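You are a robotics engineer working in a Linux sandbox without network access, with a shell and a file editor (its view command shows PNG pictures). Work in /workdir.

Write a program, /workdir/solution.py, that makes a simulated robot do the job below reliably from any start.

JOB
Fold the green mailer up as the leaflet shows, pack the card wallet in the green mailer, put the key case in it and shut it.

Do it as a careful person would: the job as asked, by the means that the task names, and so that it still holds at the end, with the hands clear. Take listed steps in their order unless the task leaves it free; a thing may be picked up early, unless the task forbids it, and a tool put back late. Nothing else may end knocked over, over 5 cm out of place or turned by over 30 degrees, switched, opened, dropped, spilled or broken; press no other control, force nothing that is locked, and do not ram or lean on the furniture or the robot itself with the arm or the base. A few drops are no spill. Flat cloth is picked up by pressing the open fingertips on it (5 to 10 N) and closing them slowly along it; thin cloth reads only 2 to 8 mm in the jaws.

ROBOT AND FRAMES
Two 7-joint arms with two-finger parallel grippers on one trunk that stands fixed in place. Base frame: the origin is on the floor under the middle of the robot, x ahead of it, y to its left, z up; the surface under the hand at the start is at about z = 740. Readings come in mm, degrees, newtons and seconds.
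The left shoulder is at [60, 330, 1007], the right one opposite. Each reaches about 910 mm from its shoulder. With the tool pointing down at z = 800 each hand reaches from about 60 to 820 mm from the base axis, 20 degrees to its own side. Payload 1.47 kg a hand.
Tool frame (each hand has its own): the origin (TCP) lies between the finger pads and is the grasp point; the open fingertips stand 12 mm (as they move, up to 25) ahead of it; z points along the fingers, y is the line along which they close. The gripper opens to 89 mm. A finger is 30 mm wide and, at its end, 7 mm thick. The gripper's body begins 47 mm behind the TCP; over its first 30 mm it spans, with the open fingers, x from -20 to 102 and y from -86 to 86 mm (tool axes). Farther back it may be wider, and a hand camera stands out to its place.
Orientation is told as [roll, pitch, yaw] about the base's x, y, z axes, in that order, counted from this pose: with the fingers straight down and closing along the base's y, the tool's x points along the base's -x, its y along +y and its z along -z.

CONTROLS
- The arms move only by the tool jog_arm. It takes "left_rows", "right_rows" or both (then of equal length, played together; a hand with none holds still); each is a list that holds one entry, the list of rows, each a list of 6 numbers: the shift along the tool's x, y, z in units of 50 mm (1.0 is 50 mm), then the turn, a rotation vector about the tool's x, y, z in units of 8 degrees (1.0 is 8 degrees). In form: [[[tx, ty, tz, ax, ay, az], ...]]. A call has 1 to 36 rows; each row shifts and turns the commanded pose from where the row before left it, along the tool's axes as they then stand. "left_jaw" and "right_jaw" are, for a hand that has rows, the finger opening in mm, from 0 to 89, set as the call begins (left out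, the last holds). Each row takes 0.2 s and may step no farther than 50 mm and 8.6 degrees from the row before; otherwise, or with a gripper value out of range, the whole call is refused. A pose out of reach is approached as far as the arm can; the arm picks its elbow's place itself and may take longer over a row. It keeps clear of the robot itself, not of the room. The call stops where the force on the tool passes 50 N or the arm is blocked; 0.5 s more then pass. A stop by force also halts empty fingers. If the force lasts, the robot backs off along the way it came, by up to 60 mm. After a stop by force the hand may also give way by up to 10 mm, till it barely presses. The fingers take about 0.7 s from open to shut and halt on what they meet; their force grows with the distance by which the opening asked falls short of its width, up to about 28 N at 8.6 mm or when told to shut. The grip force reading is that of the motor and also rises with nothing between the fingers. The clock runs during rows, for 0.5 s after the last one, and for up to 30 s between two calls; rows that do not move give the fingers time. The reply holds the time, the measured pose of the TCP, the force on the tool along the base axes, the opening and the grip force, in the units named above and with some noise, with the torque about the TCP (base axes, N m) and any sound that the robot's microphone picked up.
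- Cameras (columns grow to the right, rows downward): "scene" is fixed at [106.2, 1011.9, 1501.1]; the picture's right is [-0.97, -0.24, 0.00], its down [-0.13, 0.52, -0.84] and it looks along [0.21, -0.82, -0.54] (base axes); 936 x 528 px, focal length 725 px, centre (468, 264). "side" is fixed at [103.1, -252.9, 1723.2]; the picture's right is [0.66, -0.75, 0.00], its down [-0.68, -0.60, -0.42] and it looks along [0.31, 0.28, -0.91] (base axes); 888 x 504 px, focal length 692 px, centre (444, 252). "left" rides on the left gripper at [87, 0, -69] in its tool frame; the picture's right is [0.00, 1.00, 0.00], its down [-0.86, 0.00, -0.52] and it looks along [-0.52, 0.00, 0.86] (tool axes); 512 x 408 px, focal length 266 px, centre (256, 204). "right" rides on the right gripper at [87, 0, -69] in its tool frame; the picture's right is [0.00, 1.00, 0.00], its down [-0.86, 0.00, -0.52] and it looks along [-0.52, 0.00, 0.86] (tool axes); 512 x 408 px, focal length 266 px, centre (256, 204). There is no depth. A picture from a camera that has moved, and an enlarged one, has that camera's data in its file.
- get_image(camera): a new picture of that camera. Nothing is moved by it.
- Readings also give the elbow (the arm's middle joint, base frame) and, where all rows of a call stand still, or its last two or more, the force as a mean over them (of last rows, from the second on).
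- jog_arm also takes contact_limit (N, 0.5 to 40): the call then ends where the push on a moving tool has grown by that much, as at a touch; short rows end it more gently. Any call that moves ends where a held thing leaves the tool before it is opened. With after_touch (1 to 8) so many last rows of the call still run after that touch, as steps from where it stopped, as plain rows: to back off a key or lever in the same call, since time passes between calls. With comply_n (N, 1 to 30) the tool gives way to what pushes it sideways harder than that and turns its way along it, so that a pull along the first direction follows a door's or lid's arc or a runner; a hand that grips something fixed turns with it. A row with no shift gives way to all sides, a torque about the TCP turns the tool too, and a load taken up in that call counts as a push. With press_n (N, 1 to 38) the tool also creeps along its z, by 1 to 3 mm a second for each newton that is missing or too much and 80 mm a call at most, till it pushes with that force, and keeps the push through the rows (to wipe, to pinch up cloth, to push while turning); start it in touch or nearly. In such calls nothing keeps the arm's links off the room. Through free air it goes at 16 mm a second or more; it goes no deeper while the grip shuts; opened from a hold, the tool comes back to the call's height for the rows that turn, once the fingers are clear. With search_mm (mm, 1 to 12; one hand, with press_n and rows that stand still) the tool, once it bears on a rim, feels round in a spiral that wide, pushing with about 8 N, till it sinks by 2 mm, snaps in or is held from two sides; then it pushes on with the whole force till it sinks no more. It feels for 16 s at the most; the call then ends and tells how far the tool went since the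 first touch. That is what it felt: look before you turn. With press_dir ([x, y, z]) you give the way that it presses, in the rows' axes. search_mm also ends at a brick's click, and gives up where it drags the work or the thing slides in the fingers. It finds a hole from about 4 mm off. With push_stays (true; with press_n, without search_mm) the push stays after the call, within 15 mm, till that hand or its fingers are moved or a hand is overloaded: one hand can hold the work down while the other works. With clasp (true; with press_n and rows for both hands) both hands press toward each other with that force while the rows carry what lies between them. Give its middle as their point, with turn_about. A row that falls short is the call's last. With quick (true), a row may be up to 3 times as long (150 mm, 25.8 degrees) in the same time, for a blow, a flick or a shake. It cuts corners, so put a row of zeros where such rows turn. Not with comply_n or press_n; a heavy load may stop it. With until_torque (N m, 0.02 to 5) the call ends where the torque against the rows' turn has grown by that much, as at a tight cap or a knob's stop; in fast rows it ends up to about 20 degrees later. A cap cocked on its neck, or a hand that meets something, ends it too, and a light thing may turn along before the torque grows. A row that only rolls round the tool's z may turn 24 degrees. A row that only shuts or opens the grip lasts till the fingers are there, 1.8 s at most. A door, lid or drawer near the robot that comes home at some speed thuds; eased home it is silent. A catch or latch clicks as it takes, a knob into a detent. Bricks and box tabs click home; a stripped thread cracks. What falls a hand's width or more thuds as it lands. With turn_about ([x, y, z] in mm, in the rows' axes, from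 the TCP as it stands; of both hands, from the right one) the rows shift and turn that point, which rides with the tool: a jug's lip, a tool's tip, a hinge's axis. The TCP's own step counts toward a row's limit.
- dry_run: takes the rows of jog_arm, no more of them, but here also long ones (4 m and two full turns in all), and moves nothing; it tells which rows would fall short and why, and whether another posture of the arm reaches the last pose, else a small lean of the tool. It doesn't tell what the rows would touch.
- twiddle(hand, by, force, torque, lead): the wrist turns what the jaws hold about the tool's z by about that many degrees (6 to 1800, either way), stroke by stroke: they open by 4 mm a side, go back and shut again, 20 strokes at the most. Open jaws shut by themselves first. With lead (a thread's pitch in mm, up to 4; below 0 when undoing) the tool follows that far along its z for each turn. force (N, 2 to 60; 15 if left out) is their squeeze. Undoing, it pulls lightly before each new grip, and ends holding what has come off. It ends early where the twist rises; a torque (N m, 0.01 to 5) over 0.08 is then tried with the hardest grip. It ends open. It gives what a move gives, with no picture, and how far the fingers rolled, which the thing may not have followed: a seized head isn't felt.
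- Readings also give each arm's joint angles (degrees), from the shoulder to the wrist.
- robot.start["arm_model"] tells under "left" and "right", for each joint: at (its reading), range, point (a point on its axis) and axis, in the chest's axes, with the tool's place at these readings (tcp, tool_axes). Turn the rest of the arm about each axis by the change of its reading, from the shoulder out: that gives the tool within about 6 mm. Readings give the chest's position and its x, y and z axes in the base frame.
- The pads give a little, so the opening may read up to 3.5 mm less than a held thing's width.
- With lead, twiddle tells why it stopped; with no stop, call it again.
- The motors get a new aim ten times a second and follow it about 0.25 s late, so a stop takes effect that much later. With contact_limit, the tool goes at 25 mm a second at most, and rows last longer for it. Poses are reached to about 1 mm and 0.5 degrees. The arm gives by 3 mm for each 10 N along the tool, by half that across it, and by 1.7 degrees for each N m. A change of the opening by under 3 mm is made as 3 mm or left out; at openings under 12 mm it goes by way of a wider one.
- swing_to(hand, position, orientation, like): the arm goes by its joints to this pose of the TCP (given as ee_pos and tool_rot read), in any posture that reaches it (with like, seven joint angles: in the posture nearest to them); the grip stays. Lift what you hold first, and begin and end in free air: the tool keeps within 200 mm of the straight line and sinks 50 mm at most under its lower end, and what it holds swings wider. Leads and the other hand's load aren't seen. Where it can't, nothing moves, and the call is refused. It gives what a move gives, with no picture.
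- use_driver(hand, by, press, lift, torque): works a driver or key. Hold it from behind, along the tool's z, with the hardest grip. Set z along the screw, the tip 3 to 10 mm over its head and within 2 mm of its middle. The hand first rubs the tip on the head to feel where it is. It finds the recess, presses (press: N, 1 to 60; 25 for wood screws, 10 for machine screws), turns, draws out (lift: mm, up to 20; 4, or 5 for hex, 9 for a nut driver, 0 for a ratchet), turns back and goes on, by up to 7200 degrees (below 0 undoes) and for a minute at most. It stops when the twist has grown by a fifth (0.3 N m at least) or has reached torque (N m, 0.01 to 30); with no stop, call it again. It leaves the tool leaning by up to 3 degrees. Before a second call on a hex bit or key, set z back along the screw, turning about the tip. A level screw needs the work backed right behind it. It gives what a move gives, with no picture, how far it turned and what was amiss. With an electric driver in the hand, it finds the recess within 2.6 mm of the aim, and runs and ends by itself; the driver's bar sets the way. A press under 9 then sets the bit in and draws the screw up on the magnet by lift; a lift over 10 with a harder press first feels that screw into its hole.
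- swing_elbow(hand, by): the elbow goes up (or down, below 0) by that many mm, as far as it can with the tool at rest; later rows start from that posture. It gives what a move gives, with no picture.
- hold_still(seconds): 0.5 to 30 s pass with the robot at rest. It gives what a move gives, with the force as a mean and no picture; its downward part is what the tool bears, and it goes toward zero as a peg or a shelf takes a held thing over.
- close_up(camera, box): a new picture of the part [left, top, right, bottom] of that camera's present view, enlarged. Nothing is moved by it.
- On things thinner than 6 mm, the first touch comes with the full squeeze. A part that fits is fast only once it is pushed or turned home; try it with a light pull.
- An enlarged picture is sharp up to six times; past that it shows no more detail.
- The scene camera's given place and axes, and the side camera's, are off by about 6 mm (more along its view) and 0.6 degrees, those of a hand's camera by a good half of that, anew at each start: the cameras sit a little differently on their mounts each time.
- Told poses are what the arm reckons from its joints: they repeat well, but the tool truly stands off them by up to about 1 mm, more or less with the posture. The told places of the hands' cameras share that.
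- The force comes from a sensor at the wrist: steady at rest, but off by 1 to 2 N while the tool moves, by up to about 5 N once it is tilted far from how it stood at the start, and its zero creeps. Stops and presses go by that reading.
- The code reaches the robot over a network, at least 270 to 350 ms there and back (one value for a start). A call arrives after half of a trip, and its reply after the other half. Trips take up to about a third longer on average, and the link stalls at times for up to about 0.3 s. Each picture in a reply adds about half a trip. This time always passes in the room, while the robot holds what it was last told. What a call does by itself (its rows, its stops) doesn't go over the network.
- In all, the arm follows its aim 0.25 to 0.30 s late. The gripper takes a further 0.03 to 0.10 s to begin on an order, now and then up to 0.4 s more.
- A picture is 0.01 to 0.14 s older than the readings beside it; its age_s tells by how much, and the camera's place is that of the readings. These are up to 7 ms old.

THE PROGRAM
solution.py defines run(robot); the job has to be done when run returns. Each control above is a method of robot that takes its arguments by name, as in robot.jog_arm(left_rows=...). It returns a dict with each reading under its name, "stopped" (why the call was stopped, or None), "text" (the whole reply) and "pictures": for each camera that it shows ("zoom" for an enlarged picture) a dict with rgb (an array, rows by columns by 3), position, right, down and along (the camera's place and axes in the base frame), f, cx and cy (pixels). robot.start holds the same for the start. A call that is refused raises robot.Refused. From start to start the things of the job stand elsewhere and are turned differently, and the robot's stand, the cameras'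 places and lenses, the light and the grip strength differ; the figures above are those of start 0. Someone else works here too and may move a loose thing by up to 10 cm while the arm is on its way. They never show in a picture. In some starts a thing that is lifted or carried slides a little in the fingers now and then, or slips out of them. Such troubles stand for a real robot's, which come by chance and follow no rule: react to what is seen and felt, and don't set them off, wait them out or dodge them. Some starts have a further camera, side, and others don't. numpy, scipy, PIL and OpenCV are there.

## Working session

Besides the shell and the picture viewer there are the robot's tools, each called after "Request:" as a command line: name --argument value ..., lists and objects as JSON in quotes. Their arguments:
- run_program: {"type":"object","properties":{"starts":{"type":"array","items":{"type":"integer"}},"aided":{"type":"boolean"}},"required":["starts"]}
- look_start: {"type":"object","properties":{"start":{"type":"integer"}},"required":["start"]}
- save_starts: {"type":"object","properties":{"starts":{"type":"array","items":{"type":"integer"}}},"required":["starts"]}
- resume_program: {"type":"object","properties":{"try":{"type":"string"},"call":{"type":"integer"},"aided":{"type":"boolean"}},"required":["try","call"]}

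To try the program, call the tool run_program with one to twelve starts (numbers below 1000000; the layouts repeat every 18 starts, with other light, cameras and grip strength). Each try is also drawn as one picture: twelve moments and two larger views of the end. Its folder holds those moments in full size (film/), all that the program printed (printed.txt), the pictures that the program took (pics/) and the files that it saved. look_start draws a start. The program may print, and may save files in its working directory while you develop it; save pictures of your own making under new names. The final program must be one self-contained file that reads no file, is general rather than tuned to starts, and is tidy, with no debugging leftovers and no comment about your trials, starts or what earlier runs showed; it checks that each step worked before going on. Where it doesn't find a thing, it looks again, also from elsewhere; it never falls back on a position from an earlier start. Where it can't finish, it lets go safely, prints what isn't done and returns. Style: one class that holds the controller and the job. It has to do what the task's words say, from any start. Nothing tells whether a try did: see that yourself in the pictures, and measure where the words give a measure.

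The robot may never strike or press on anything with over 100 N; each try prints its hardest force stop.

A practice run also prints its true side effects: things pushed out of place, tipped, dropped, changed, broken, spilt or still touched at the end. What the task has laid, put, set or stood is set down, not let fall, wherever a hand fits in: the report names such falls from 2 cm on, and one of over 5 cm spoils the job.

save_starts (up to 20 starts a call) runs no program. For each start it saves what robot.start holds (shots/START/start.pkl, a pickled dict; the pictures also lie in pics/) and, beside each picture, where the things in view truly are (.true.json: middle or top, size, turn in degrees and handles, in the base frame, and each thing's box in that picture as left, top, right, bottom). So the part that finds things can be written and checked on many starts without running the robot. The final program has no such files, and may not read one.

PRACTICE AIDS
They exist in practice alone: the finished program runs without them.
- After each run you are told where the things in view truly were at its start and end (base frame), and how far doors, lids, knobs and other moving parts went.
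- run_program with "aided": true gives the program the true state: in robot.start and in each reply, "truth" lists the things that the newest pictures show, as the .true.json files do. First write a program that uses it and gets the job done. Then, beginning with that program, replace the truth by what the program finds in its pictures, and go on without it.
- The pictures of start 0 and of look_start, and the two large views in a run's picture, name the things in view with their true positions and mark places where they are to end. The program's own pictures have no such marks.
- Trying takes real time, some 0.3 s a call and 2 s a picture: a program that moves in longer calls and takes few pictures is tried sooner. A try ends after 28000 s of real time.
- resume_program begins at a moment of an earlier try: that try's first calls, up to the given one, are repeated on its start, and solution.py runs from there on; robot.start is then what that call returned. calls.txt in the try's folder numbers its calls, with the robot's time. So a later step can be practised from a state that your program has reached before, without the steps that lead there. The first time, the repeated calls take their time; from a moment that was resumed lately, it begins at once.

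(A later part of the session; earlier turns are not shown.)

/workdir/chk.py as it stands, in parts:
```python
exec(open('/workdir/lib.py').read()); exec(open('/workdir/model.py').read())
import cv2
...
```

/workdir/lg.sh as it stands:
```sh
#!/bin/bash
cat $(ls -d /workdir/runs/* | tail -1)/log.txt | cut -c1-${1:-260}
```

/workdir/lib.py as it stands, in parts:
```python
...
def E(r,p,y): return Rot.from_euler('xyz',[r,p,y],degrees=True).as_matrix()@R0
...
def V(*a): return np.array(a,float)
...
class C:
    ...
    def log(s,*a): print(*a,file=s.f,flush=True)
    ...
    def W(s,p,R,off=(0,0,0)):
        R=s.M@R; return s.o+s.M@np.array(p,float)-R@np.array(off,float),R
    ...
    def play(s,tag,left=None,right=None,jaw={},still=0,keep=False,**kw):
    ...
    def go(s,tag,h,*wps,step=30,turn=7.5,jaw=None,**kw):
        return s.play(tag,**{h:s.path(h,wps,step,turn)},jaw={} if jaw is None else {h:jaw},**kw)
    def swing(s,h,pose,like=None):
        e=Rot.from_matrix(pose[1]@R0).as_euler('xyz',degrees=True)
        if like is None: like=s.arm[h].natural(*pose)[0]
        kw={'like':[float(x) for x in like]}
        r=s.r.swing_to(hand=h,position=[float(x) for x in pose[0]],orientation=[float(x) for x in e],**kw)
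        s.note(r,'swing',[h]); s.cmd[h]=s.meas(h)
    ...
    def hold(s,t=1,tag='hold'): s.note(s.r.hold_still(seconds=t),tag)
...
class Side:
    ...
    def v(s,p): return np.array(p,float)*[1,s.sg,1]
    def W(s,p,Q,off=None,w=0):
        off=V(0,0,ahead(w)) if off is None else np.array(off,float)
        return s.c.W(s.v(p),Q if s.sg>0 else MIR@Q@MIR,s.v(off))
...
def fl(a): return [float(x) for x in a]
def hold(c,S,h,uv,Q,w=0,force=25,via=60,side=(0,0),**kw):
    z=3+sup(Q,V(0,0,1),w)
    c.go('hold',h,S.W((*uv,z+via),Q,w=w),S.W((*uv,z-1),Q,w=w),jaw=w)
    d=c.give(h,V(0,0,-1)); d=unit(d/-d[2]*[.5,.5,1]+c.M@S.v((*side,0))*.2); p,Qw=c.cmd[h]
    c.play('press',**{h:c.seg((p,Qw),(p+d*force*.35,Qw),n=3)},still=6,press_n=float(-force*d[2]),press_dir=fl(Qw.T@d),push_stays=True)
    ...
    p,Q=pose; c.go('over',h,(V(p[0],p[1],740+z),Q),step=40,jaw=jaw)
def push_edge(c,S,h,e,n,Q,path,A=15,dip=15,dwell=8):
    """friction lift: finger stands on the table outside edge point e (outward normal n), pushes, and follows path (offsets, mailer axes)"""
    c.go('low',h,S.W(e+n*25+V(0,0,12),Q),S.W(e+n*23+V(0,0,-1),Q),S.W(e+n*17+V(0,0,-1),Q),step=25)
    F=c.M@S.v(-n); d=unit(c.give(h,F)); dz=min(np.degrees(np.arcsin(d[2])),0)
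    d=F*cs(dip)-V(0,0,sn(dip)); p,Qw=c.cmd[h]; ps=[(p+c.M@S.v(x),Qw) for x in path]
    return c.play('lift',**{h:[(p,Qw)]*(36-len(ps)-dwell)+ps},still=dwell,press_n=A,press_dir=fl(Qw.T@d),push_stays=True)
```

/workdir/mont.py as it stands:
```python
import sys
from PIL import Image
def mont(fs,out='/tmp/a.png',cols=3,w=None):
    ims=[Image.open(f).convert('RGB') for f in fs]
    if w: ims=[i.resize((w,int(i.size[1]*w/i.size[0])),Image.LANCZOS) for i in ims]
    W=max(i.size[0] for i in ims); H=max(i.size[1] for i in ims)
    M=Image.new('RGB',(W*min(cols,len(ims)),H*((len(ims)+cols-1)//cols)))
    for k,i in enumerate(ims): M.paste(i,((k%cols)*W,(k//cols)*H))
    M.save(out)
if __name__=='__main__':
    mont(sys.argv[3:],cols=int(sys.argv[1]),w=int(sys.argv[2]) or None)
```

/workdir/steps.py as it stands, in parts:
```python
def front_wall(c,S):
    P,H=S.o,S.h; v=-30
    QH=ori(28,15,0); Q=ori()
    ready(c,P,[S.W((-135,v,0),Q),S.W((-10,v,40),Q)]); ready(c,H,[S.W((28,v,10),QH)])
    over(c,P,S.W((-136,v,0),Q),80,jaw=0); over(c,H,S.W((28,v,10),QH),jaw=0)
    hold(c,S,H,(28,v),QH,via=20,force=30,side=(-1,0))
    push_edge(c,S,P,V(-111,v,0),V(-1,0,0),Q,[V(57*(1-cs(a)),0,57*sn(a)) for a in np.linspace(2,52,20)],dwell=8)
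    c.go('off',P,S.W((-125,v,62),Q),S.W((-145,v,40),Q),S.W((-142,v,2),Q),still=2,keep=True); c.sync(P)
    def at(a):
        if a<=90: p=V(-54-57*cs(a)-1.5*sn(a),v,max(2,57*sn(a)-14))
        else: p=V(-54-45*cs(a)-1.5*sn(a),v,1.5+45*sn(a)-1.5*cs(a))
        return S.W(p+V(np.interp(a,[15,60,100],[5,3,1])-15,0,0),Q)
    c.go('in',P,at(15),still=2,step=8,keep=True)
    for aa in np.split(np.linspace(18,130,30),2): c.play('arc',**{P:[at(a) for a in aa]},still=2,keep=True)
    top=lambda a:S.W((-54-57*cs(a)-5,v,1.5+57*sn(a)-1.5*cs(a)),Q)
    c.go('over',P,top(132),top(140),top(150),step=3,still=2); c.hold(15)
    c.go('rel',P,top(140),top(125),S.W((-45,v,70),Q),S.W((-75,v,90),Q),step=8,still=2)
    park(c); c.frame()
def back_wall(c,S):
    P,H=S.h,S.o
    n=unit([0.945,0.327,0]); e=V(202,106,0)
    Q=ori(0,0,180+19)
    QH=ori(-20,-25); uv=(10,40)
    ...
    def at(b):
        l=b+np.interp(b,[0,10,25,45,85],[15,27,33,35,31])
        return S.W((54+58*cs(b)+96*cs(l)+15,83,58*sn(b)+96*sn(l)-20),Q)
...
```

Request:
run_program --starts '[13]' --aided true

```text
start 13: the program ran to its end; ended at 367 s after 108 calls; force stops 0; side effects: none; picture: runs/025_start13/film.png
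truly, at the start (base frame, mm): green mailer middle [447.0, 29.0, 741.0], turned -90.0 degrees; card wallet middle [654.0, 285.0, 748.0], turned 105.0 degrees; green mailer inside top [451.0, 29.0, 743.0], turned -90.0 degrees; key case middle [582.0, -198.0, 748.0], turned -7.0 degrees; thread reel middle [610.0, 415.0, 764.0], turned -90.0 degrees; green mailer right inner wall middle [449.0, -155.0, 741.0], turned to 0.0 degrees (shut 90.0, open 0.0); leather jaw cover middle [515.0, 425.0, 751.0], turned -102.0 degrees; green mailer right back ear middle [530.0, -81.0, 741.0], turned to 0.0 degrees (shut 90.0, open 0.0); green mailer right wall top middle [449.0, -123.0, 741.0], turned to 0.0 degrees (shut 90.0, open 0.0); green mailer right lid wing middle [613.0, -70.0, 741.0], turned to 0.0 degrees (shut 90.0, open 0.0); thread reel middle [610.0, 490.0, 764.0], turned -90.0 degrees; green mailer right outer wall middle [448.0, -91.0, 741.0], turned to -0.0 degrees (shut 90.0, open 0.0); leather jaw cover middle [515.0, 490.0, 751.0], turned -82.0 degrees; pin knob middle [430.0, 428.0, 749.0], turned 90.0 degrees; green mailer left inner wall middle [446.0, 213.0, 741.0], turned to 0.0 degrees (shut 90.0, open 0.0); pin knob middle [430.0, 490.0, 749.0], turned 90.0 degrees
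truly, at the end (base frame, mm): green mailer middle [440.0, 26.0, 741.0], turned -89.0 degrees; card wallet middle [654.0, 285.0, 748.0], turned 105.0 degrees; green mailer inside top [444.0, 26.0, 743.0], turned -89.0 degrees; key case middle [582.0, -198.0, 748.0], turned -7.0 degrees; green mailer left lid wing middle [549.0, 129.0, 834.0], turned to -0.7 degrees (shut 90.0, open 0.0); green mailer left back ear middle [480.0, 116.0, 776.0], turned to 87.1 degrees (shut 90.0, open 0.0); green mailer lid middle [550.0, 28.0, 834.0], turned to -21.8 degrees (shut 90.0, open 0.0); green mailer right lid wing middle [552.0, -73.0, 835.0], turned to 0.0 degrees (shut 90.0, open 0.0); green mailer tuck flap middle [603.0, 29.0, 892.0], turned to 1.0 degrees (shut 90.0, open 0.0); green mailer left outer wall middle [438.0, 146.0, 742.0], turned to 0.0 degrees (shut 90.0, open 0.0); green mailer left wall top middle [438.0, 179.0, 742.0], turned to -0.0 degrees (shut 90.0, open 0.0); green mailer right back ear middle [483.0, -62.0, 776.0], turned to 87.3 degrees (shut 90.0, open 0.0); green mailer back wall middle [505.0, 27.0, 769.0], turned to 69.1 degrees (shut 90.0, open 0.0); green mailer left front ear middle [357.0, 136.0, 742.0], turned to -0.0 degrees (shut 90.0, open 0.0); green mailer left inner wall middle [437.0, 210.0, 742.0], turned to -0.0 degrees (shut 90.0, open 0.0); green mailer right inner wall middle [443.0, -158.0, 742.0], turned to 0.2 degrees (shut 90.0, open 0.0)
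truly, parts that move: green mailer right inner wall turns from 90 (shut) to 0 (open) degrees: 0 at the start, 0 to 0.3 on the way, 0.2 at the end; green mailer right back ear turns from 90 (shut) to 0 (open) degrees: 0 at the start, -5.8 to 147 on the way, 87.3 at the end; green mailer right wall top turns from 90 (shut) to 0 (open) degrees: 0 at the start, -0.3 to 0 on the way, -0.2 at the end; green mailer right lid wing turns from 90 (shut) to 0 (open) degrees: 0 at the start, 0 to 0 on the way, 0 at the end; green mailer right outer wall turns from 90 (shut) to 0 (open) degrees: -0 at the start, -0 to 0.1 on the way, 0 at the end; green mailer left inner wall turns from 90 (shut) to 0 (open) degrees: 0 at the start, 0 to 0 on the way, -0 at the end; green mailer left wall top turns from 90 (shut) to 0 (open) degrees: 0 at the start, 0 to 0 on the way, -0 at the end; green mailer left outer wall turns from 90 (shut) to 0 (open) degrees: -0 at the start, -0 to 0.1 on the way, 0 at the end
```

```bash
cd /workdir && ./lg.sh 190 | grep -v -E "^[0-9]+ (over|swing|hold t=[0-9]+ \| [lr] [^|]*\|\|)" 
```

```text
   posture right 0.0 [  38.5  -30.5    0.   139.7   -0.    70.8 -141.5]
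   posture left 0.0 [14.6 17.4  0.  90.  19.9 96.3 12.6]
8 press t=21 | l [ 37.  -24.2  30.2] F[-0.9  2.1 31.9] w0 || 
9 low t=22 | r [-127.6  -28.7   24.4] F[-1.6 -0.6  2.6] w0 || 
10 lift t=30 | r [-28.2 -29.4  47.7] F[ 0.2 -0.   0.1] w0 ||  box[ 7.   0.  -0.5]1
11 off t=33 | r [-136.6  -29.8   24.6] F[ 0.3  0.  -0.1] w0 ||  box[ 7.   0.  -0.5]1
12 in t=35 | r [-119.6  -30.1   26.5] F[ 0.1 -0.3  0.1] w0 ||  box[ 7.   0.  -0.5]1
13 arc t=39 | r [-85.4 -29.9  64.8] F[0.1 0.  0.1] w0 ||  box[ 7.   0.  -0.5]1
14 arc t=43 | r [-40.  -30.2  61.3] F[-0.  0. -0.] w0 ||  box[ 7.   0.  -0.5]1
16 hold t=63 | l [ 40.8 -23.6  30. ] F[ 4.8  0.6 28.2] w0 | r [ -9.6 -29.9  55.2] F[-0.1 -0.1  0.1] w0 ||  box[ 6.   0.  -0.5]1
17 rel t=67 | r [-75.5 -30.3 114.1] F[ 0.1 -0.2  0. ] w0 ||  box[ 6.   0.  -0.5]1
18 park t=70 | l [ 36.8 100.  242.7] F[-0.3 -0.2 -1.2] w0 | r [ -75.2 -158.9  259.9] F[ 0.2 -0.1  0.1] w0 ||  box[1.  2.  0.5]1
   posture left 40.7 [   2.    26.5   20.    77.7   -9.    77.3 -138. ]
   posture right 10.2 [-23.4 -31.6  40.  141.9  53.2  48.8 164. ]
24 press t=90 | r [ 1.1 29.7 28.4] F[-6.6 -2.6 29.1] w0 || 
25 low t=93 | l [215.5 111.4  24.5] F[5.5 0.4 0.4] w0 || 
26 load t=95 | l [215.3 111.4  24.6] F[8.2 2.4 1.9] w0 || 
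27 lift t=100 | l [189.6 111.   92. ] F[7.1 2.5 3.2] w0 || lw14 B4 L37
28 off t=103 | l [235.6 115.9  24.4] F[-0.4  1.4 -1.1] w0 || L11
29 in t=105 | l [220.7  99.1  23.9] F[ 2.3  1.7 -0.6] w0 || L12
30 lift t=109 | l [160.4  98.2 114.4] F[ 1.7  1.6 -1.1] w0 || lw3 B22 L45
31 lift t=114 | l [ 53.6  98.6 146.3] F[1.  0.4 0.3] w0 || lw2 B71 L47
32 rel t=117 | l [190.3 145.3 147.6] F[-0.   1.1 -1. ] w0 || B30 lw1 L23
33 park t=120 | l [190.9 144.7 260. ] F[-0.3  1.2 -1. ] w0 | r [  -4.  -158.6  249.7] F[-0.1  0.4  0.4] w0 || lw1 L23 B30
   posture left 0.0 [12.9 24.8  0.  80.5 15.3 71.6  9.4]
   posture right 0.0 [ 16.6 -12.8   0.  127.8  22.1  61.2  95.5]
38 press t=132 | r [  -1.  -172.2   23.5] F[-4.   2.4 33. ] w74 || B30 lw1 L23
40 arc t=142 | l [-97.  -13.5 120.9] F[-0.3  0.   0.5] w0 || T2 L44 lw1 B118
41 hold t=148 | l [-97.  -13.8 121.1] F[-0.5  0.6  0.5] w0 | r [  -0.9 -172.3   23.6] F[-3.8  2.4 31.6] w74 || T2 L44 lw1 B118
42 rel t=152 | l [144.2 -13.9 206. ] F[-0.2  0.2 -0.3] w0 || T2 L25 lw1 B67
43 park t=153 | l [145.2  23.2 239.3] F[-0.4  0.5 -0.1] w0 | r [  -5.4 -175.    77.3] F[0.1 0.2 0.6] w68 STOP stopped in row 3 (right hand): the held thing left the tool; the commanded  || T
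44 park t=155 | l [146.   97.4 259.9] F[-0.4  0.4 -0.3] w0 | r [  -5.7 -176.   260.7] F[-0.4 -0.1  0.8] w68 || T2 lw1 L25 B67
   posture left 0.0 [13.9 20.5  0.  85.1 18.4 88.3 12.1]
   posture right 0.0 [  28.   -24.6    0.   140.7    3.3   47.1 -154.8]
49 press t=169 | r [-25.5   5.6  29.4] F[-1.8 -4.2 32.5] w0 || B67 L25 T2 lw1
51 down t=175 | l [148.3  16.2  65.7] F[-0.2 -0.1 -0.5] w0 || L25 B67 lw1 T2
52 arc t=179 | l [61.6 16.5 68.3] F[ 5.7 -0.5 -0.8] w0 || B108 L3 lw1 T1
53 arc t=182 | l [43.8 16.4 60.1] F[7.8 0.7 6.5] w0 || B130 L-33 lw1 T1
54 snap side B130 L-33 F0 lw1 lbe0 lo0 lfe-0 T1 rw0 ro0 rfe0 rbe0
   SHORT left [ 9.2  0.9 14.8] [21.5, 25.9, 5.7, 113.3, 23.2, 48.8, 11.1]
56 hold t=200 | l [39.4 16.3 54.7] F[ 9.2  2.1 16.8] w0 | r [-26.    5.9  29.4] F[-3.8 -4.3 30.2] w0 || B138 L-43 lw1 lbe-6 T1 rbe-6
57 snap side B138 L-43 F0 lw1 lbe-6 lo0 lfe-0 T1 rw0 ro0 rbe-6 rfe0
58 rel t=204 | l [82.7 15.3 49.6] F[ 0.1 -0.3 -0.7] w0 || B101 L-18 lbe-1 lw1 rbe-1 T1
   SHORT left [-10.7  -0.4 -14.4] [20.0, 35.4, 4.6, 98.2, 20.7, 58.6, 12.4]
59 rel t=207 | l [174.8  10.6 265. ] F[ 0.1 -0.5  0.1] w0 || B78 T1 lbe-1 L-17 rbe-1
60 park t=210 | l [177.8  97.1 259.4] F[-0.  -0.4  0.3] w0 | r [ -31.8 -159.3  244.3] F[-0.4 -0.1  0.5] w0 || T1 lw1 L-17 rbe-1 lbe-1 B77 box[-3.1 -2.9 -0.5]0
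   posture left 0.0 [ 9.  11.6  0.  98.  21.8 81.3 94.5]
   posture right 0.0 [ 22.5 -12.6   0.  126.4  12.6  62.3 106. ]
65 press t=225 | r [ -5.7 -40.4  29.4] F[-4.5 -2.9 33.6] w0 || B77 rbe-1 L-17 lw1 lbe-1
67 down t=228 | l [100.5 143.4  40.5] F[-0.1  0.2 -0.9] w0 || lbe-1 lw1 B77 rbe-1 L-17
68 ear t=234 | l [ 22.5 132.2  43.1] F[ 0.2  1.2 -0.3] w0 || lbe61 B86 lw-1 rbe-1
69 ear t=237 | l [ 7.  87.4 42.9] F[-0.2  1.1 -0. ] w0 || lbe118 B80 rbe-1 lw-1
70 ear t=240 | l [23.4 69.6 42. ] F[-0.4  0.8 -0. ] w0 || lbe146 B70 rbe-1 lw-1 L-22
71 snap side lbe146 lo0 B70 ro0 F0 lt-0 rbe-1 lw-1 rfe0 rt-0 lfe-0 L-22
72 hold t=251 | l [23.5 69.7 42.1] F[-0.6  0.5  0. ] w0 | r [ -5.6 -40.   29.3] F[-4.1 -2.6 32.2] w0 || lbe146 B70 rbe-1 lw-1 L-22
73 back t=254 | l [ 5.  99.8 43.6] F[-0.1  0.7  0. ] w0 || lbe102 B70 rbe-1 lw-1
74 up t=256 | l [ -8.5 176.   99.6] F[-0.2  0.5 -0.2] w0 || B70 rbe-1 lbe87 L-22
76 down t=260 | l [-100.1  143.7   40.5] F[ 0.2  0.8 -0.1] w0 || B70 rbe-1 lbe87 L-22
77 ear t=265 | l [-25.  131.9  41.9] F[-0.2  0.3 -0.6] w0 || lbe87 B70 rbe-1 L-22
78 ear t=269 | l [-12.1  87.9  43.7] F[-0.1  0.2 -0.5] w0 || lbe87 B70 rbe-1 lw-1
79 ear t=271 | l [-29.7  70.3  44.1] F[-0.2  0.2 -0.5] w0 || lbe87 B70 rbe-1 L-22
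80 snap side lo0 lbe87 lfe-0 B70 ro0 F0 lt-0 rbe-1 rfe0 rt-0 li-0 L-22
81 hold t=283 | l [-29.6  70.4  44.1] F[-0.2  0.2 -0.5] w0 | r [ -5.4 -39.9  29.3] F[-3.6 -2.3 31.9] w0 || lbe87 B70 rbe-1 L-22
82 back t=285 | l [ -9.2 101.1  43.8] F[-0.2  0.2 -0.5] w0 || lbe87 B70 rbe-1 lw-1
83 up t=287 | l [ -9.7 175.4 101.6] F[-0.5  0.6 -0.5] w0 || B70 rbe-1 lbe87 L-22
84 park t=291 | l [ -8.9 175.7 259.7] F[-0.2  0.3 -0.6] w0 | r [  -8.5 -158.4  243. ] F[-0.2 -0.1  0.6] w0 || lw-1 rbe-1 L-22 lbe87 T1
   posture right 0.0 [13.  14.4  0.  94.5 22.2 81.3 96.6]
   posture left 0.0 [ 22.7 -13.3   0.  127.2  12.5  61.8 108.2]
89 press t=300 | l [-6.2 40.2 29.3] F[-4.5  2.2 33.2] w0 || lbe87 B70 L-22 lw-1 rbe-1
91 down t=305 | r [ 100.  -144.    40.1] F[-0.3 -0.3  0.6] w0 || rbe-1 lbe87 B70 L-22
92 ear t=311 | r [  22.5 -131.    42.4] F[ 0.  -0.8  0.8] w0 || rbe62 lbe87 B83
93 ear t=314 | r [  6.6 -87.4  42.2] F[-0.6 -0.3  0.9] w0 || rbe118 lbe87 B79
94 ear t=317 | r [ 23.4 -69.5  41.8] F[-0.7 -0.3  0.8] w0 || rbe147 lbe87 B69 L-22
95 snap side rbe147 lbe87 ro0 B69 lo0 F1 rt-0 rw0 lfe-0 lt-0 rfe0 L-22
96 hold t=328 | l [-5.9 40.1 29.3] F[-4.1  2.1 32.4] w0 | r [ 23.4 -69.6  41.7] F[-0.8 -0.2  0.6] w0 || rbe147 lbe87 B69 L-22
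97 back t=331 | r [   5.1 -101.    42.2] F[-0.4 -0.3  0.5] w0 || rbe101 lbe87 B69
98 up t=333 | r [  -8.4 -175.4   98.7] F[-0.4 -0.1  0.6] w0 || lbe87 B69 rbe87 L-22
100 down t=337 | r [-100.9 -143.2   39.7] F[-0.3 -0.1  0.6] w0 || lbe87 B69 rbe87 L-22
101 ear t=342 | r [ -25.1 -131.7   41.1] F[-0.2  0.1  0.6] w0 || lbe87 rbe87 B69 L-22
102 ear t=346 | r [-11.9 -88.3  43.6] F[-0.1 -0.3  0.4] w0 || rbe87 lbe87 B69
103 ear t=349 | r [-29.6 -70.1  43.8] F[-0.2 -0.1  0.5] w0 || lbe87 rbe87 B69 L-22
104 snap side lbe87 ro0 rbe87 rfe0 B69 lo0 F1 rt-0 lfe-0 lt-0 ri0 L-22
105 hold t=360 | l [-5.7 40.  29.4] F[-3.5  1.9 32.1] w0 | r [-29.5 -70.2  43.8] F[-0.2 -0.1  0.5] w0 || lbe87 rbe87 B69 L-22
106 back t=362 | r [  -9.7 -100.4   43.1] F[ 0.1 -0.2  0.4] w0 || rbe87 lbe87 B69
107 up t=364 | r [  -9.5 -175.8  101.1] F[-0.5 -0.4  0.4] w0 || lbe87 B69 rbe87 L-22
108 park t=367 | l [ -6.6 108.2 243.2] F[ 0.   0.2 -0.8] w0 | r [  -9.2 -176.3  260. ] F[-0.1 -0.2  0.5] w0 || lw-1 lbe87 L-22 T1 rbe87 B69 box[-2.   1.  -0.5]0
```

```bash
cd /workdir
python3 - <<'EOF'
import re
s=open('/workdir/lib.py').read()
s=s.replace("A=15,dip=15,dwell=8","A=15,dip=0,dwell=8")
s=s.replace("""    return c.play('lift',**{h:[(p,Qw)]*(36-len(ps)-dwell)+ps},still=dwell,press_n=A,press_dir=fl(Qw.T@d),push_stays=True)""",
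"""    c.play('lean',**{h:[(p,Qw)]*10},press_n=A,press_dir=fl(Qw.T@d),push_stays=True)
    p,Qw=c.cmd[h]; ps=[(p+c.M@S.v(x),Qw) for x in path]
    return c.play('lift',**{h:[(p,Qw)]*(36-len(ps)-dwell)+ps},still=dwell,press_n=A,press_dir=fl(Qw.T@d),push_stays=True)""")
open('/workdir/lib.py','w').write(s)
s=open('/workdir/steps.py').read()
s=s.replace("for a in np.linspace(2,52,20)],dwell=8)","for a in np.r_[np.linspace(1,16,14),np.linspace(19,46,12)]],dwell=5,A=16)")
s=s.replace("""top(150),step=3,still=2); c.hold(15)
    c.go('rel',P,top(140),top(125),S.W((-45,v,70),Q),S.W((-75,v,90),Q),step=8,still=2)""","""top(150),step=3,still=2)
    for t in (1,10,30,60,120):
        for k in range(max(1,t//30)): c.hold(min(t,30))
        c.go('rel',P,top(140),top(125),S.W((-45,v,70),Q),S.W((-75,v,90),Q),step=8,still=2); c.hold(10)
        c.go('again',P,S.W((-95,v,70),Q),at(65),*[at(a) for a in range(70,131,10)],top(132),top(140),top(150),step=8,still=2)
    c.go('rel',P,top(140),top(125),S.W((-45,v,70),Q),S.W((-75,v,90),Q),step=8,still=2)
    c.go('back',P,S.W((-25,v,70),Q),S.W((-25,v,45),Q),S.W((-48,v,45),Q),step=8,still=2); c.go('back',P,S.W((-25,v,45),Q),still=2); c.hold(30)""")
open('/workdir/steps.py','w').write(s)
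EOF
cat > e1.py <<'EOF'
def run(robot):
    c=C(robot); S=Side(c,1)
    c.swing(L,(V(480,200,1000),E(0,0,0))); c.swing(R,(V(480,-200,1000),E(0,0,0)))
    front_wall(c,S)
EOF
cat > lg.sh <<'EOF'
#!/bin/bash
cat $(ls -d /workdir/runs/* | tail -1)/log.txt | grep -v -E "^[0-9]+ (over|swing) |posture [a-z]+ 0.0" | sed -E 's/ +/ /g; s/\[ /[/g; s/\. / /g; s/\.\]/]/g' | cut -c1-${1:-200}
EOF
cat lib.py steps.py e1.py > solution.py; python3 -c "import solution"
```

```text
(no output)
```

Request:
run_program --starts '[13]' --aided true

```text
start 13: the program ran to its end; ended at 423 s after 45 calls; force stops 0; side effects: none; picture: runs/026_start13/film.png
truly, at the start (base frame, mm): green mailer middle [447.0, 29.0, 741.0], turned -90.0 degrees; card wallet middle [654.0, 285.0, 748.0], turned 105.0 degrees; green mailer inside top [451.0, 29.0, 743.0], turned -90.0 degrees; key case middle [582.0, -198.0, 748.0], turned -7.0 degrees; thread reel middle [610.0, 415.0, 764.0], turned -90.0 degrees; green mailer right inner wall middle [449.0, -155.0, 741.0], turned to 0.0 degrees (shut 90.0, open 0.0); leather jaw cover middle [515.0, 425.0, 751.0], turned -102.0 degrees; green mailer right back ear middle [530.0, -81.0, 741.0], turned to 0.0 degrees (shut 90.0, open 0.0); green mailer right wall top middle [449.0, -123.0, 741.0], turned to 0.0 degrees (shut 90.0, open 0.0); green mailer right lid wing middle [613.0, -70.0, 741.0], turned to 0.0 degrees (shut 90.0, open 0.0); thread reel middle [610.0, 490.0, 764.0], turned -90.0 degrees; green mailer right outer wall middle [448.0, -91.0, 741.0], turned to -0.0 degrees (shut 90.0, open 0.0); leather jaw cover middle [515.0, 490.0, 751.0], turned -82.0 degrees; pin knob middle [430.0, 428.0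, 749.0], turned 90.0 degrees; green mailer left inner wall middle [446.0, 213.0, 741.0], turned to 0.0 degrees (shut 90.0, open 0.0); pin knob middle [430.0, 490.0, 749.0], turned 90.0 degrees
truly, at the end (base frame, mm): green mailer middle [446.0, 31.0, 741.0], turned -89.0 degrees; card wallet middle [654.0, 285.0, 748.0], turned 105.0 degrees; green mailer inside top [450.0, 31.0, 743.0], turned -89.0 degrees; key case middle [582.0, -198.0, 748.0], turned -7.0 degrees; green mailer right front ear middle [378.0, -79.0, 766.0], turned to -19.0 degrees (shut 90.0, open 0.0); green mailer left front ear middle [376.0, 140.0, 766.0], turned to -19.0 degrees (shut 90.0, open 0.0); green mailer left back ear middle [527.0, 143.0, 742.0], turned to 0.0 degrees (shut 90.0, open 0.0); green mailer left outer wall middle [445.0, 151.0, 742.0], turned to 0.0 degrees (shut 90.0, open 0.0); green mailer left wall top middle [445.0, 183.0, 742.0], turned to -0.0 degrees (shut 90.0, open 0.0); green mailer front wall middle [384.0, 30.0, 769.0], turned to 73.0 degrees (shut 90.0, open 0.0); green mailer right wall top middle [448.0, -121.0, 742.0], turned to -0.0 degrees (shut 90.0, open 0.0); green mailer left inner wall middle [445.0, 215.0, 742.0], turned to -0.0 degrees (shut 90.0, open 0.0); green mailer right inner wall middle [448.0, -153.0, 742.0], turned to -0.0 degrees (shut 90.0, open 0.0); green mailer right outer wall middle [448.0, -89.0, 742.0], turned to 0.0 degrees (shut 90.0, open 0.0); green mailer back wall middle [530.0, 32.0, 742.0], turned to 0.0 degrees (shut 90.0, open 0.0); green mailer left lid wing middle [610.0, 133.0, 742.0], turned to 0.0 degrees (shut 90.0, open 0.0)
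truly, parts that move: green mailer right inner wall turns from 90 (shut) to 0 (open) degrees: 0 at the start, 0 to 0 on the way, -0 at the end; green mailer right back ear turns from 90 (shut) to 0 (open) degrees: 0 at the start, 0 to 0 on the way, 0 at the end; green mailer right wall top turns from 90 (shut) to 0 (open) degrees: 0 at the start, 0 to 0 on the way, -0 at the end; green mailer right lid wing turns from 90 (shut) to 0 (open) degrees: 0 at the start, 0 to 0 on the way, 0 at the end; green mailer right outer wall turns from 90 (shut) to 0 (open) degrees: -0 at the start, -0 to -0 on the way, 0 at the end; green mailer left inner wall turns from 90 (shut) to 0 (open) degrees: 0 at the start, 0 to 0 on the way, -0 at the end; green mailer left wall top turns from 90 (shut) to 0 (open) degrees: 0 at the start, 0 to 0 on the way, -0 at the end; green mailer left outer wall turns from 90 (shut) to 0 (open) degrees: -0 at the start, -0 to 0.1 on the way, 0 at the end
```

```bash
cd /workdir && ./lg.sh
```

```text
7 hold t=17 | l [40.5 -23.8 31.6] F[-0.1 -0.1 1.5] w0 || 
8 press t=20 | l [39.8 -23.6 30.2] F[-1.9 3.3 32.3] w0 || 
9 low t=22 | r [-128.1 -30.1 24.4] F[-0.3 -0.4 0.9] w0 || 
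10 lean t=24 | r [-124.8 -29.2 24.7] F[-14 -1.4 7.6] w0 || 
11 lift t=32 | r [-103.2 -30.2 66.5] F[-14.8 -3.7 9 ] w0 || F46 box[5 0 -0.5]1
12 off t=34 | r [-133.9 -29.1 24.6] F[-0.4 -0.4 2.1] w0 || F19 box[5 0 -0.5]1
13 in t=36 | r [-119.3 -30.2 25.9] F[0.1 -0.1 0 ] w0 || F19 box[5 0 -0.5]1
14 arc t=40 | r [-87.4 -29.4 65.9] F[-5.1 -0.7 2.8] w0 || F67 box[5 0 -0.5]1
15 arc t=45 | r [-40.2 -28.6 63.5] F[-2.1 -0.2 3.2] w0 || F123 box[5 0 -0.5]1
17 hold t=50 | l [43 -23.1 30.3] F[4.7 0.7 27 ] w0 | r [-9.3 -28.6 59.7] F[-3.5 -0.3 7.5] w0 || F145 rfe-25 lfe-25 box[5 0 -0.5]1
18 rel t=54 | r [-74.9 -29.9 112.7] F[0.1 -0.1 0.1] w0 || F82 rfe-9 lfe-9 box[5 0 -0.5]1
19 hold t=65 | l [42.9 -23.1 30.3] F[4.2 0.9 27.2] w0 | r [-75.2 -29.9 112.8] F[0.2 -0.1 0.1] w0 || F82 rfe-9 lfe-9 box[5 0 -0.5]1
20 again t=71 | r [-8.9 -28.8 59.1] F[-4.2 -1.2 8.9] w0 || F146 rfe-26 lfe-26 box[5 0 -0.5]1
21 hold t=82 | l [42.7 -23.2 30.3] F[4.2 0.8 27 ] w0 | r [-8.6 -28.8 58.7] F[-2.8 -0.4 7.3] w0 || F146 rfe-28 lfe-28 box[5 0 -0.5]1
22 rel t=86 | r [-75.1 -30.5 112.8] F[0.2 -0.2 -0 ] w0 || F87 rfe-13 lfe-13 box[5 0 -0.5]1
23 hold t=97 | l [42.6 -23.2 30.3] F[3.6 0.8 27.4] w0 | r [-75 -30.5 112.8] F[0.4 -0.1 0 ] w0 || F87 rfe-13 lfe-13 box[5 -1 -0.5]1
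24 again t=103 | r [-9.2 -29 58.4] F[-4 -2.2 8.8] w0 || F147 rfe-28 lfe-28 box[5 -1 -0.5]1
25 hold t=134 | l [42.6 -23.4 30.3] F[3.6 0.6 27.3] w0 | r [-9.2 -29 58.3] F[-3.4 -1.7 7.9] w0 || F147 rfe-28 lfe-28 box[5 -1 -0.5]1
26 rel t=137 | r [-74.7 -30.2 112.3] F[0.1 -0.3 -0.3] w0 || F88 rfe-14 lfe-14 box[5 -1 -0.5]1
27 hold t=148 | l [42.4 -23.4 30.3] F[3.1 0.7 27.8] w0 | r [-74.6 -30.1 112.3] F[0.1 -0.3 -0.3] w0 || F88 rfe-14 lfe-14 box[5 -1 -0.5]1
28 again t=154 | r [-9.6 -29.2 57.9] F[-4.9 -2.1 9 ] w0 || F148 rfe-30 lfe-30 box[5 -1 -0.5]1
29 hold t=185 | l [42.4 -23.4 30.3] F[3.4 0.6 27.6] w0 | r [-9.1 -29.2 57.3] F[-3.5 -1.6 7.1] w0 || F148 rfe-34 lfe-34 box[5 -1 -0.5]1
30 hold t=216 | l [42.3 -23.4 30.3] F[3.3 0.6 27.6] w0 | r [-9.1 -29.1 57.3] F[-3.3 -1.4 7.1] w0 || F148 rfe-34 lfe-34 box[5 -1 -0.5]1
31 rel t=220 | r [-75 -29.5 111.8] F[0.1 -0.2 -0 ] w0 || F89 rfe-17 lfe-17 box[5 -1 -0.5]1
32 hold t=230 | l [42.2 -23.5 30.3] F[2.9 0.7 27.9] w0 | r [-74.9 -29.6 111.8] F[0.1 -0.1 0.1] w0 || F88 rfe-17 lfe-17 box[5 -1 -0.5]1
33 again t=236 | r [-9 -29 57.3] F[-4.5 -1.4 8.9] w0 || F148 rfe-34 lfe-34 box[5 -1 -0.5]1
34 hold t=267 | l [42.1 -23.6 30.3] F[3.1 0.6 27.6] w0 | r [-8.6 -29 56.9] F[-3.1 -0.5 7.3] w0 || F149 rfe-36 lfe-36 box[5 -1 -0.5]1
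35 hold t=298 | l [42.1 -23.6 30.3] F[3 0.5 27.5] w0 | r [-8.6 -29 56.9] F[-2.9 -0.6 7.2] w0 || F149 rfe-36 lfe-36 box[5 -1 -0.5]1
36 hold t=329 | l [42.3 -23.7 30.2] F[3 0.5 27.4] w0 | r [-8.5 -29 56.9] F[-2.9 -0.9 7 ] w0 || F149 rfe-36 lfe-36 box[5 -1 -0.5]1
37 hold t=360 | l [42.3 -23.7 30.2] F[3 0.6 27.3] w0 | r [-8.5 -29 56.9] F[-2.8 -1 6.9] w0 || F149 rfe-36 lfe-36 box[5 -1 -0.5]1
38 rel t=364 | r [-74.5 -29.9 111.4] F[-0.1 -0.3 -0.2] w0 || F89 rfe-19 lfe-19 box[5 -1 -0.5]1
39 hold t=374 | l [42.2 -23.8 30.2] F[2.7 0.7 27.6] w0 | r [-74.4 -29.9 111.3] F[-0.1 -0.2 -0.1] w0 || F89 rfe-19 lfe-19 box[5 -1 -0.5]1
40 again t=380 | r [-8.5 -28.9 56.4] F[-4.9 -2.4 9.1] w0 || F149 rfe-37 lfe-37 box[5 -1 -0.5]1
41 rel t=384 | r [-74.7 -30.1 110.8] F[-0.2 -0.2 -0.2] w0 || F89 rfe-19 lfe-19 box[5 -1 -0.5]1
42 back t=388 | r [-46.4 -29.9 66.2] F[2.5 0.4 0.2] w0 || F70 rfe-19 lfe-19 box[5 -1 0.5]1
43 back t=390 | r [-25 -30.1 66.1] F[0.1 -0.1 -0.2] w0 || F73 rfe-19 lfe-19 box[5 -1 -0.5]1
44 hold t=420 | l [41.9 -23.9 30.2] F[1.9 0.7 28.3] w0 | r [-25.1 -30.1 66.1] F[-0.2 -0.2 -0.1] w0 || F73 rfe-19 lfe-19 box[4 -1 -0.5]1
45 park t=423 | l [38.9 101.4 244 ] F[0.1 -0.5 -1.3] w0 | r [-23.6 -158.6 259.9] F[0 -0.4 0.2] w0 || rfe-19 lfe-19 F73 box[-1 2 -0.5]1
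```

```bash
cd /workdir
ls runs/025_start13/pics/*zoom.png; python3 mont.py 2 760 $(ls runs/025_start13/pics/*zoom.png | sed -n '1,3p;5p')
```

```text
runs/025_start13/pics/075_zoom.png
runs/025_start13/pics/079_zoom.png
runs/025_start13/pics/096_zoom.png
runs/025_start13/pics/107_zoom.png
runs/025_start13/pics/125_zoom.png
runs/025_start13/pics/135_zoom.png
```

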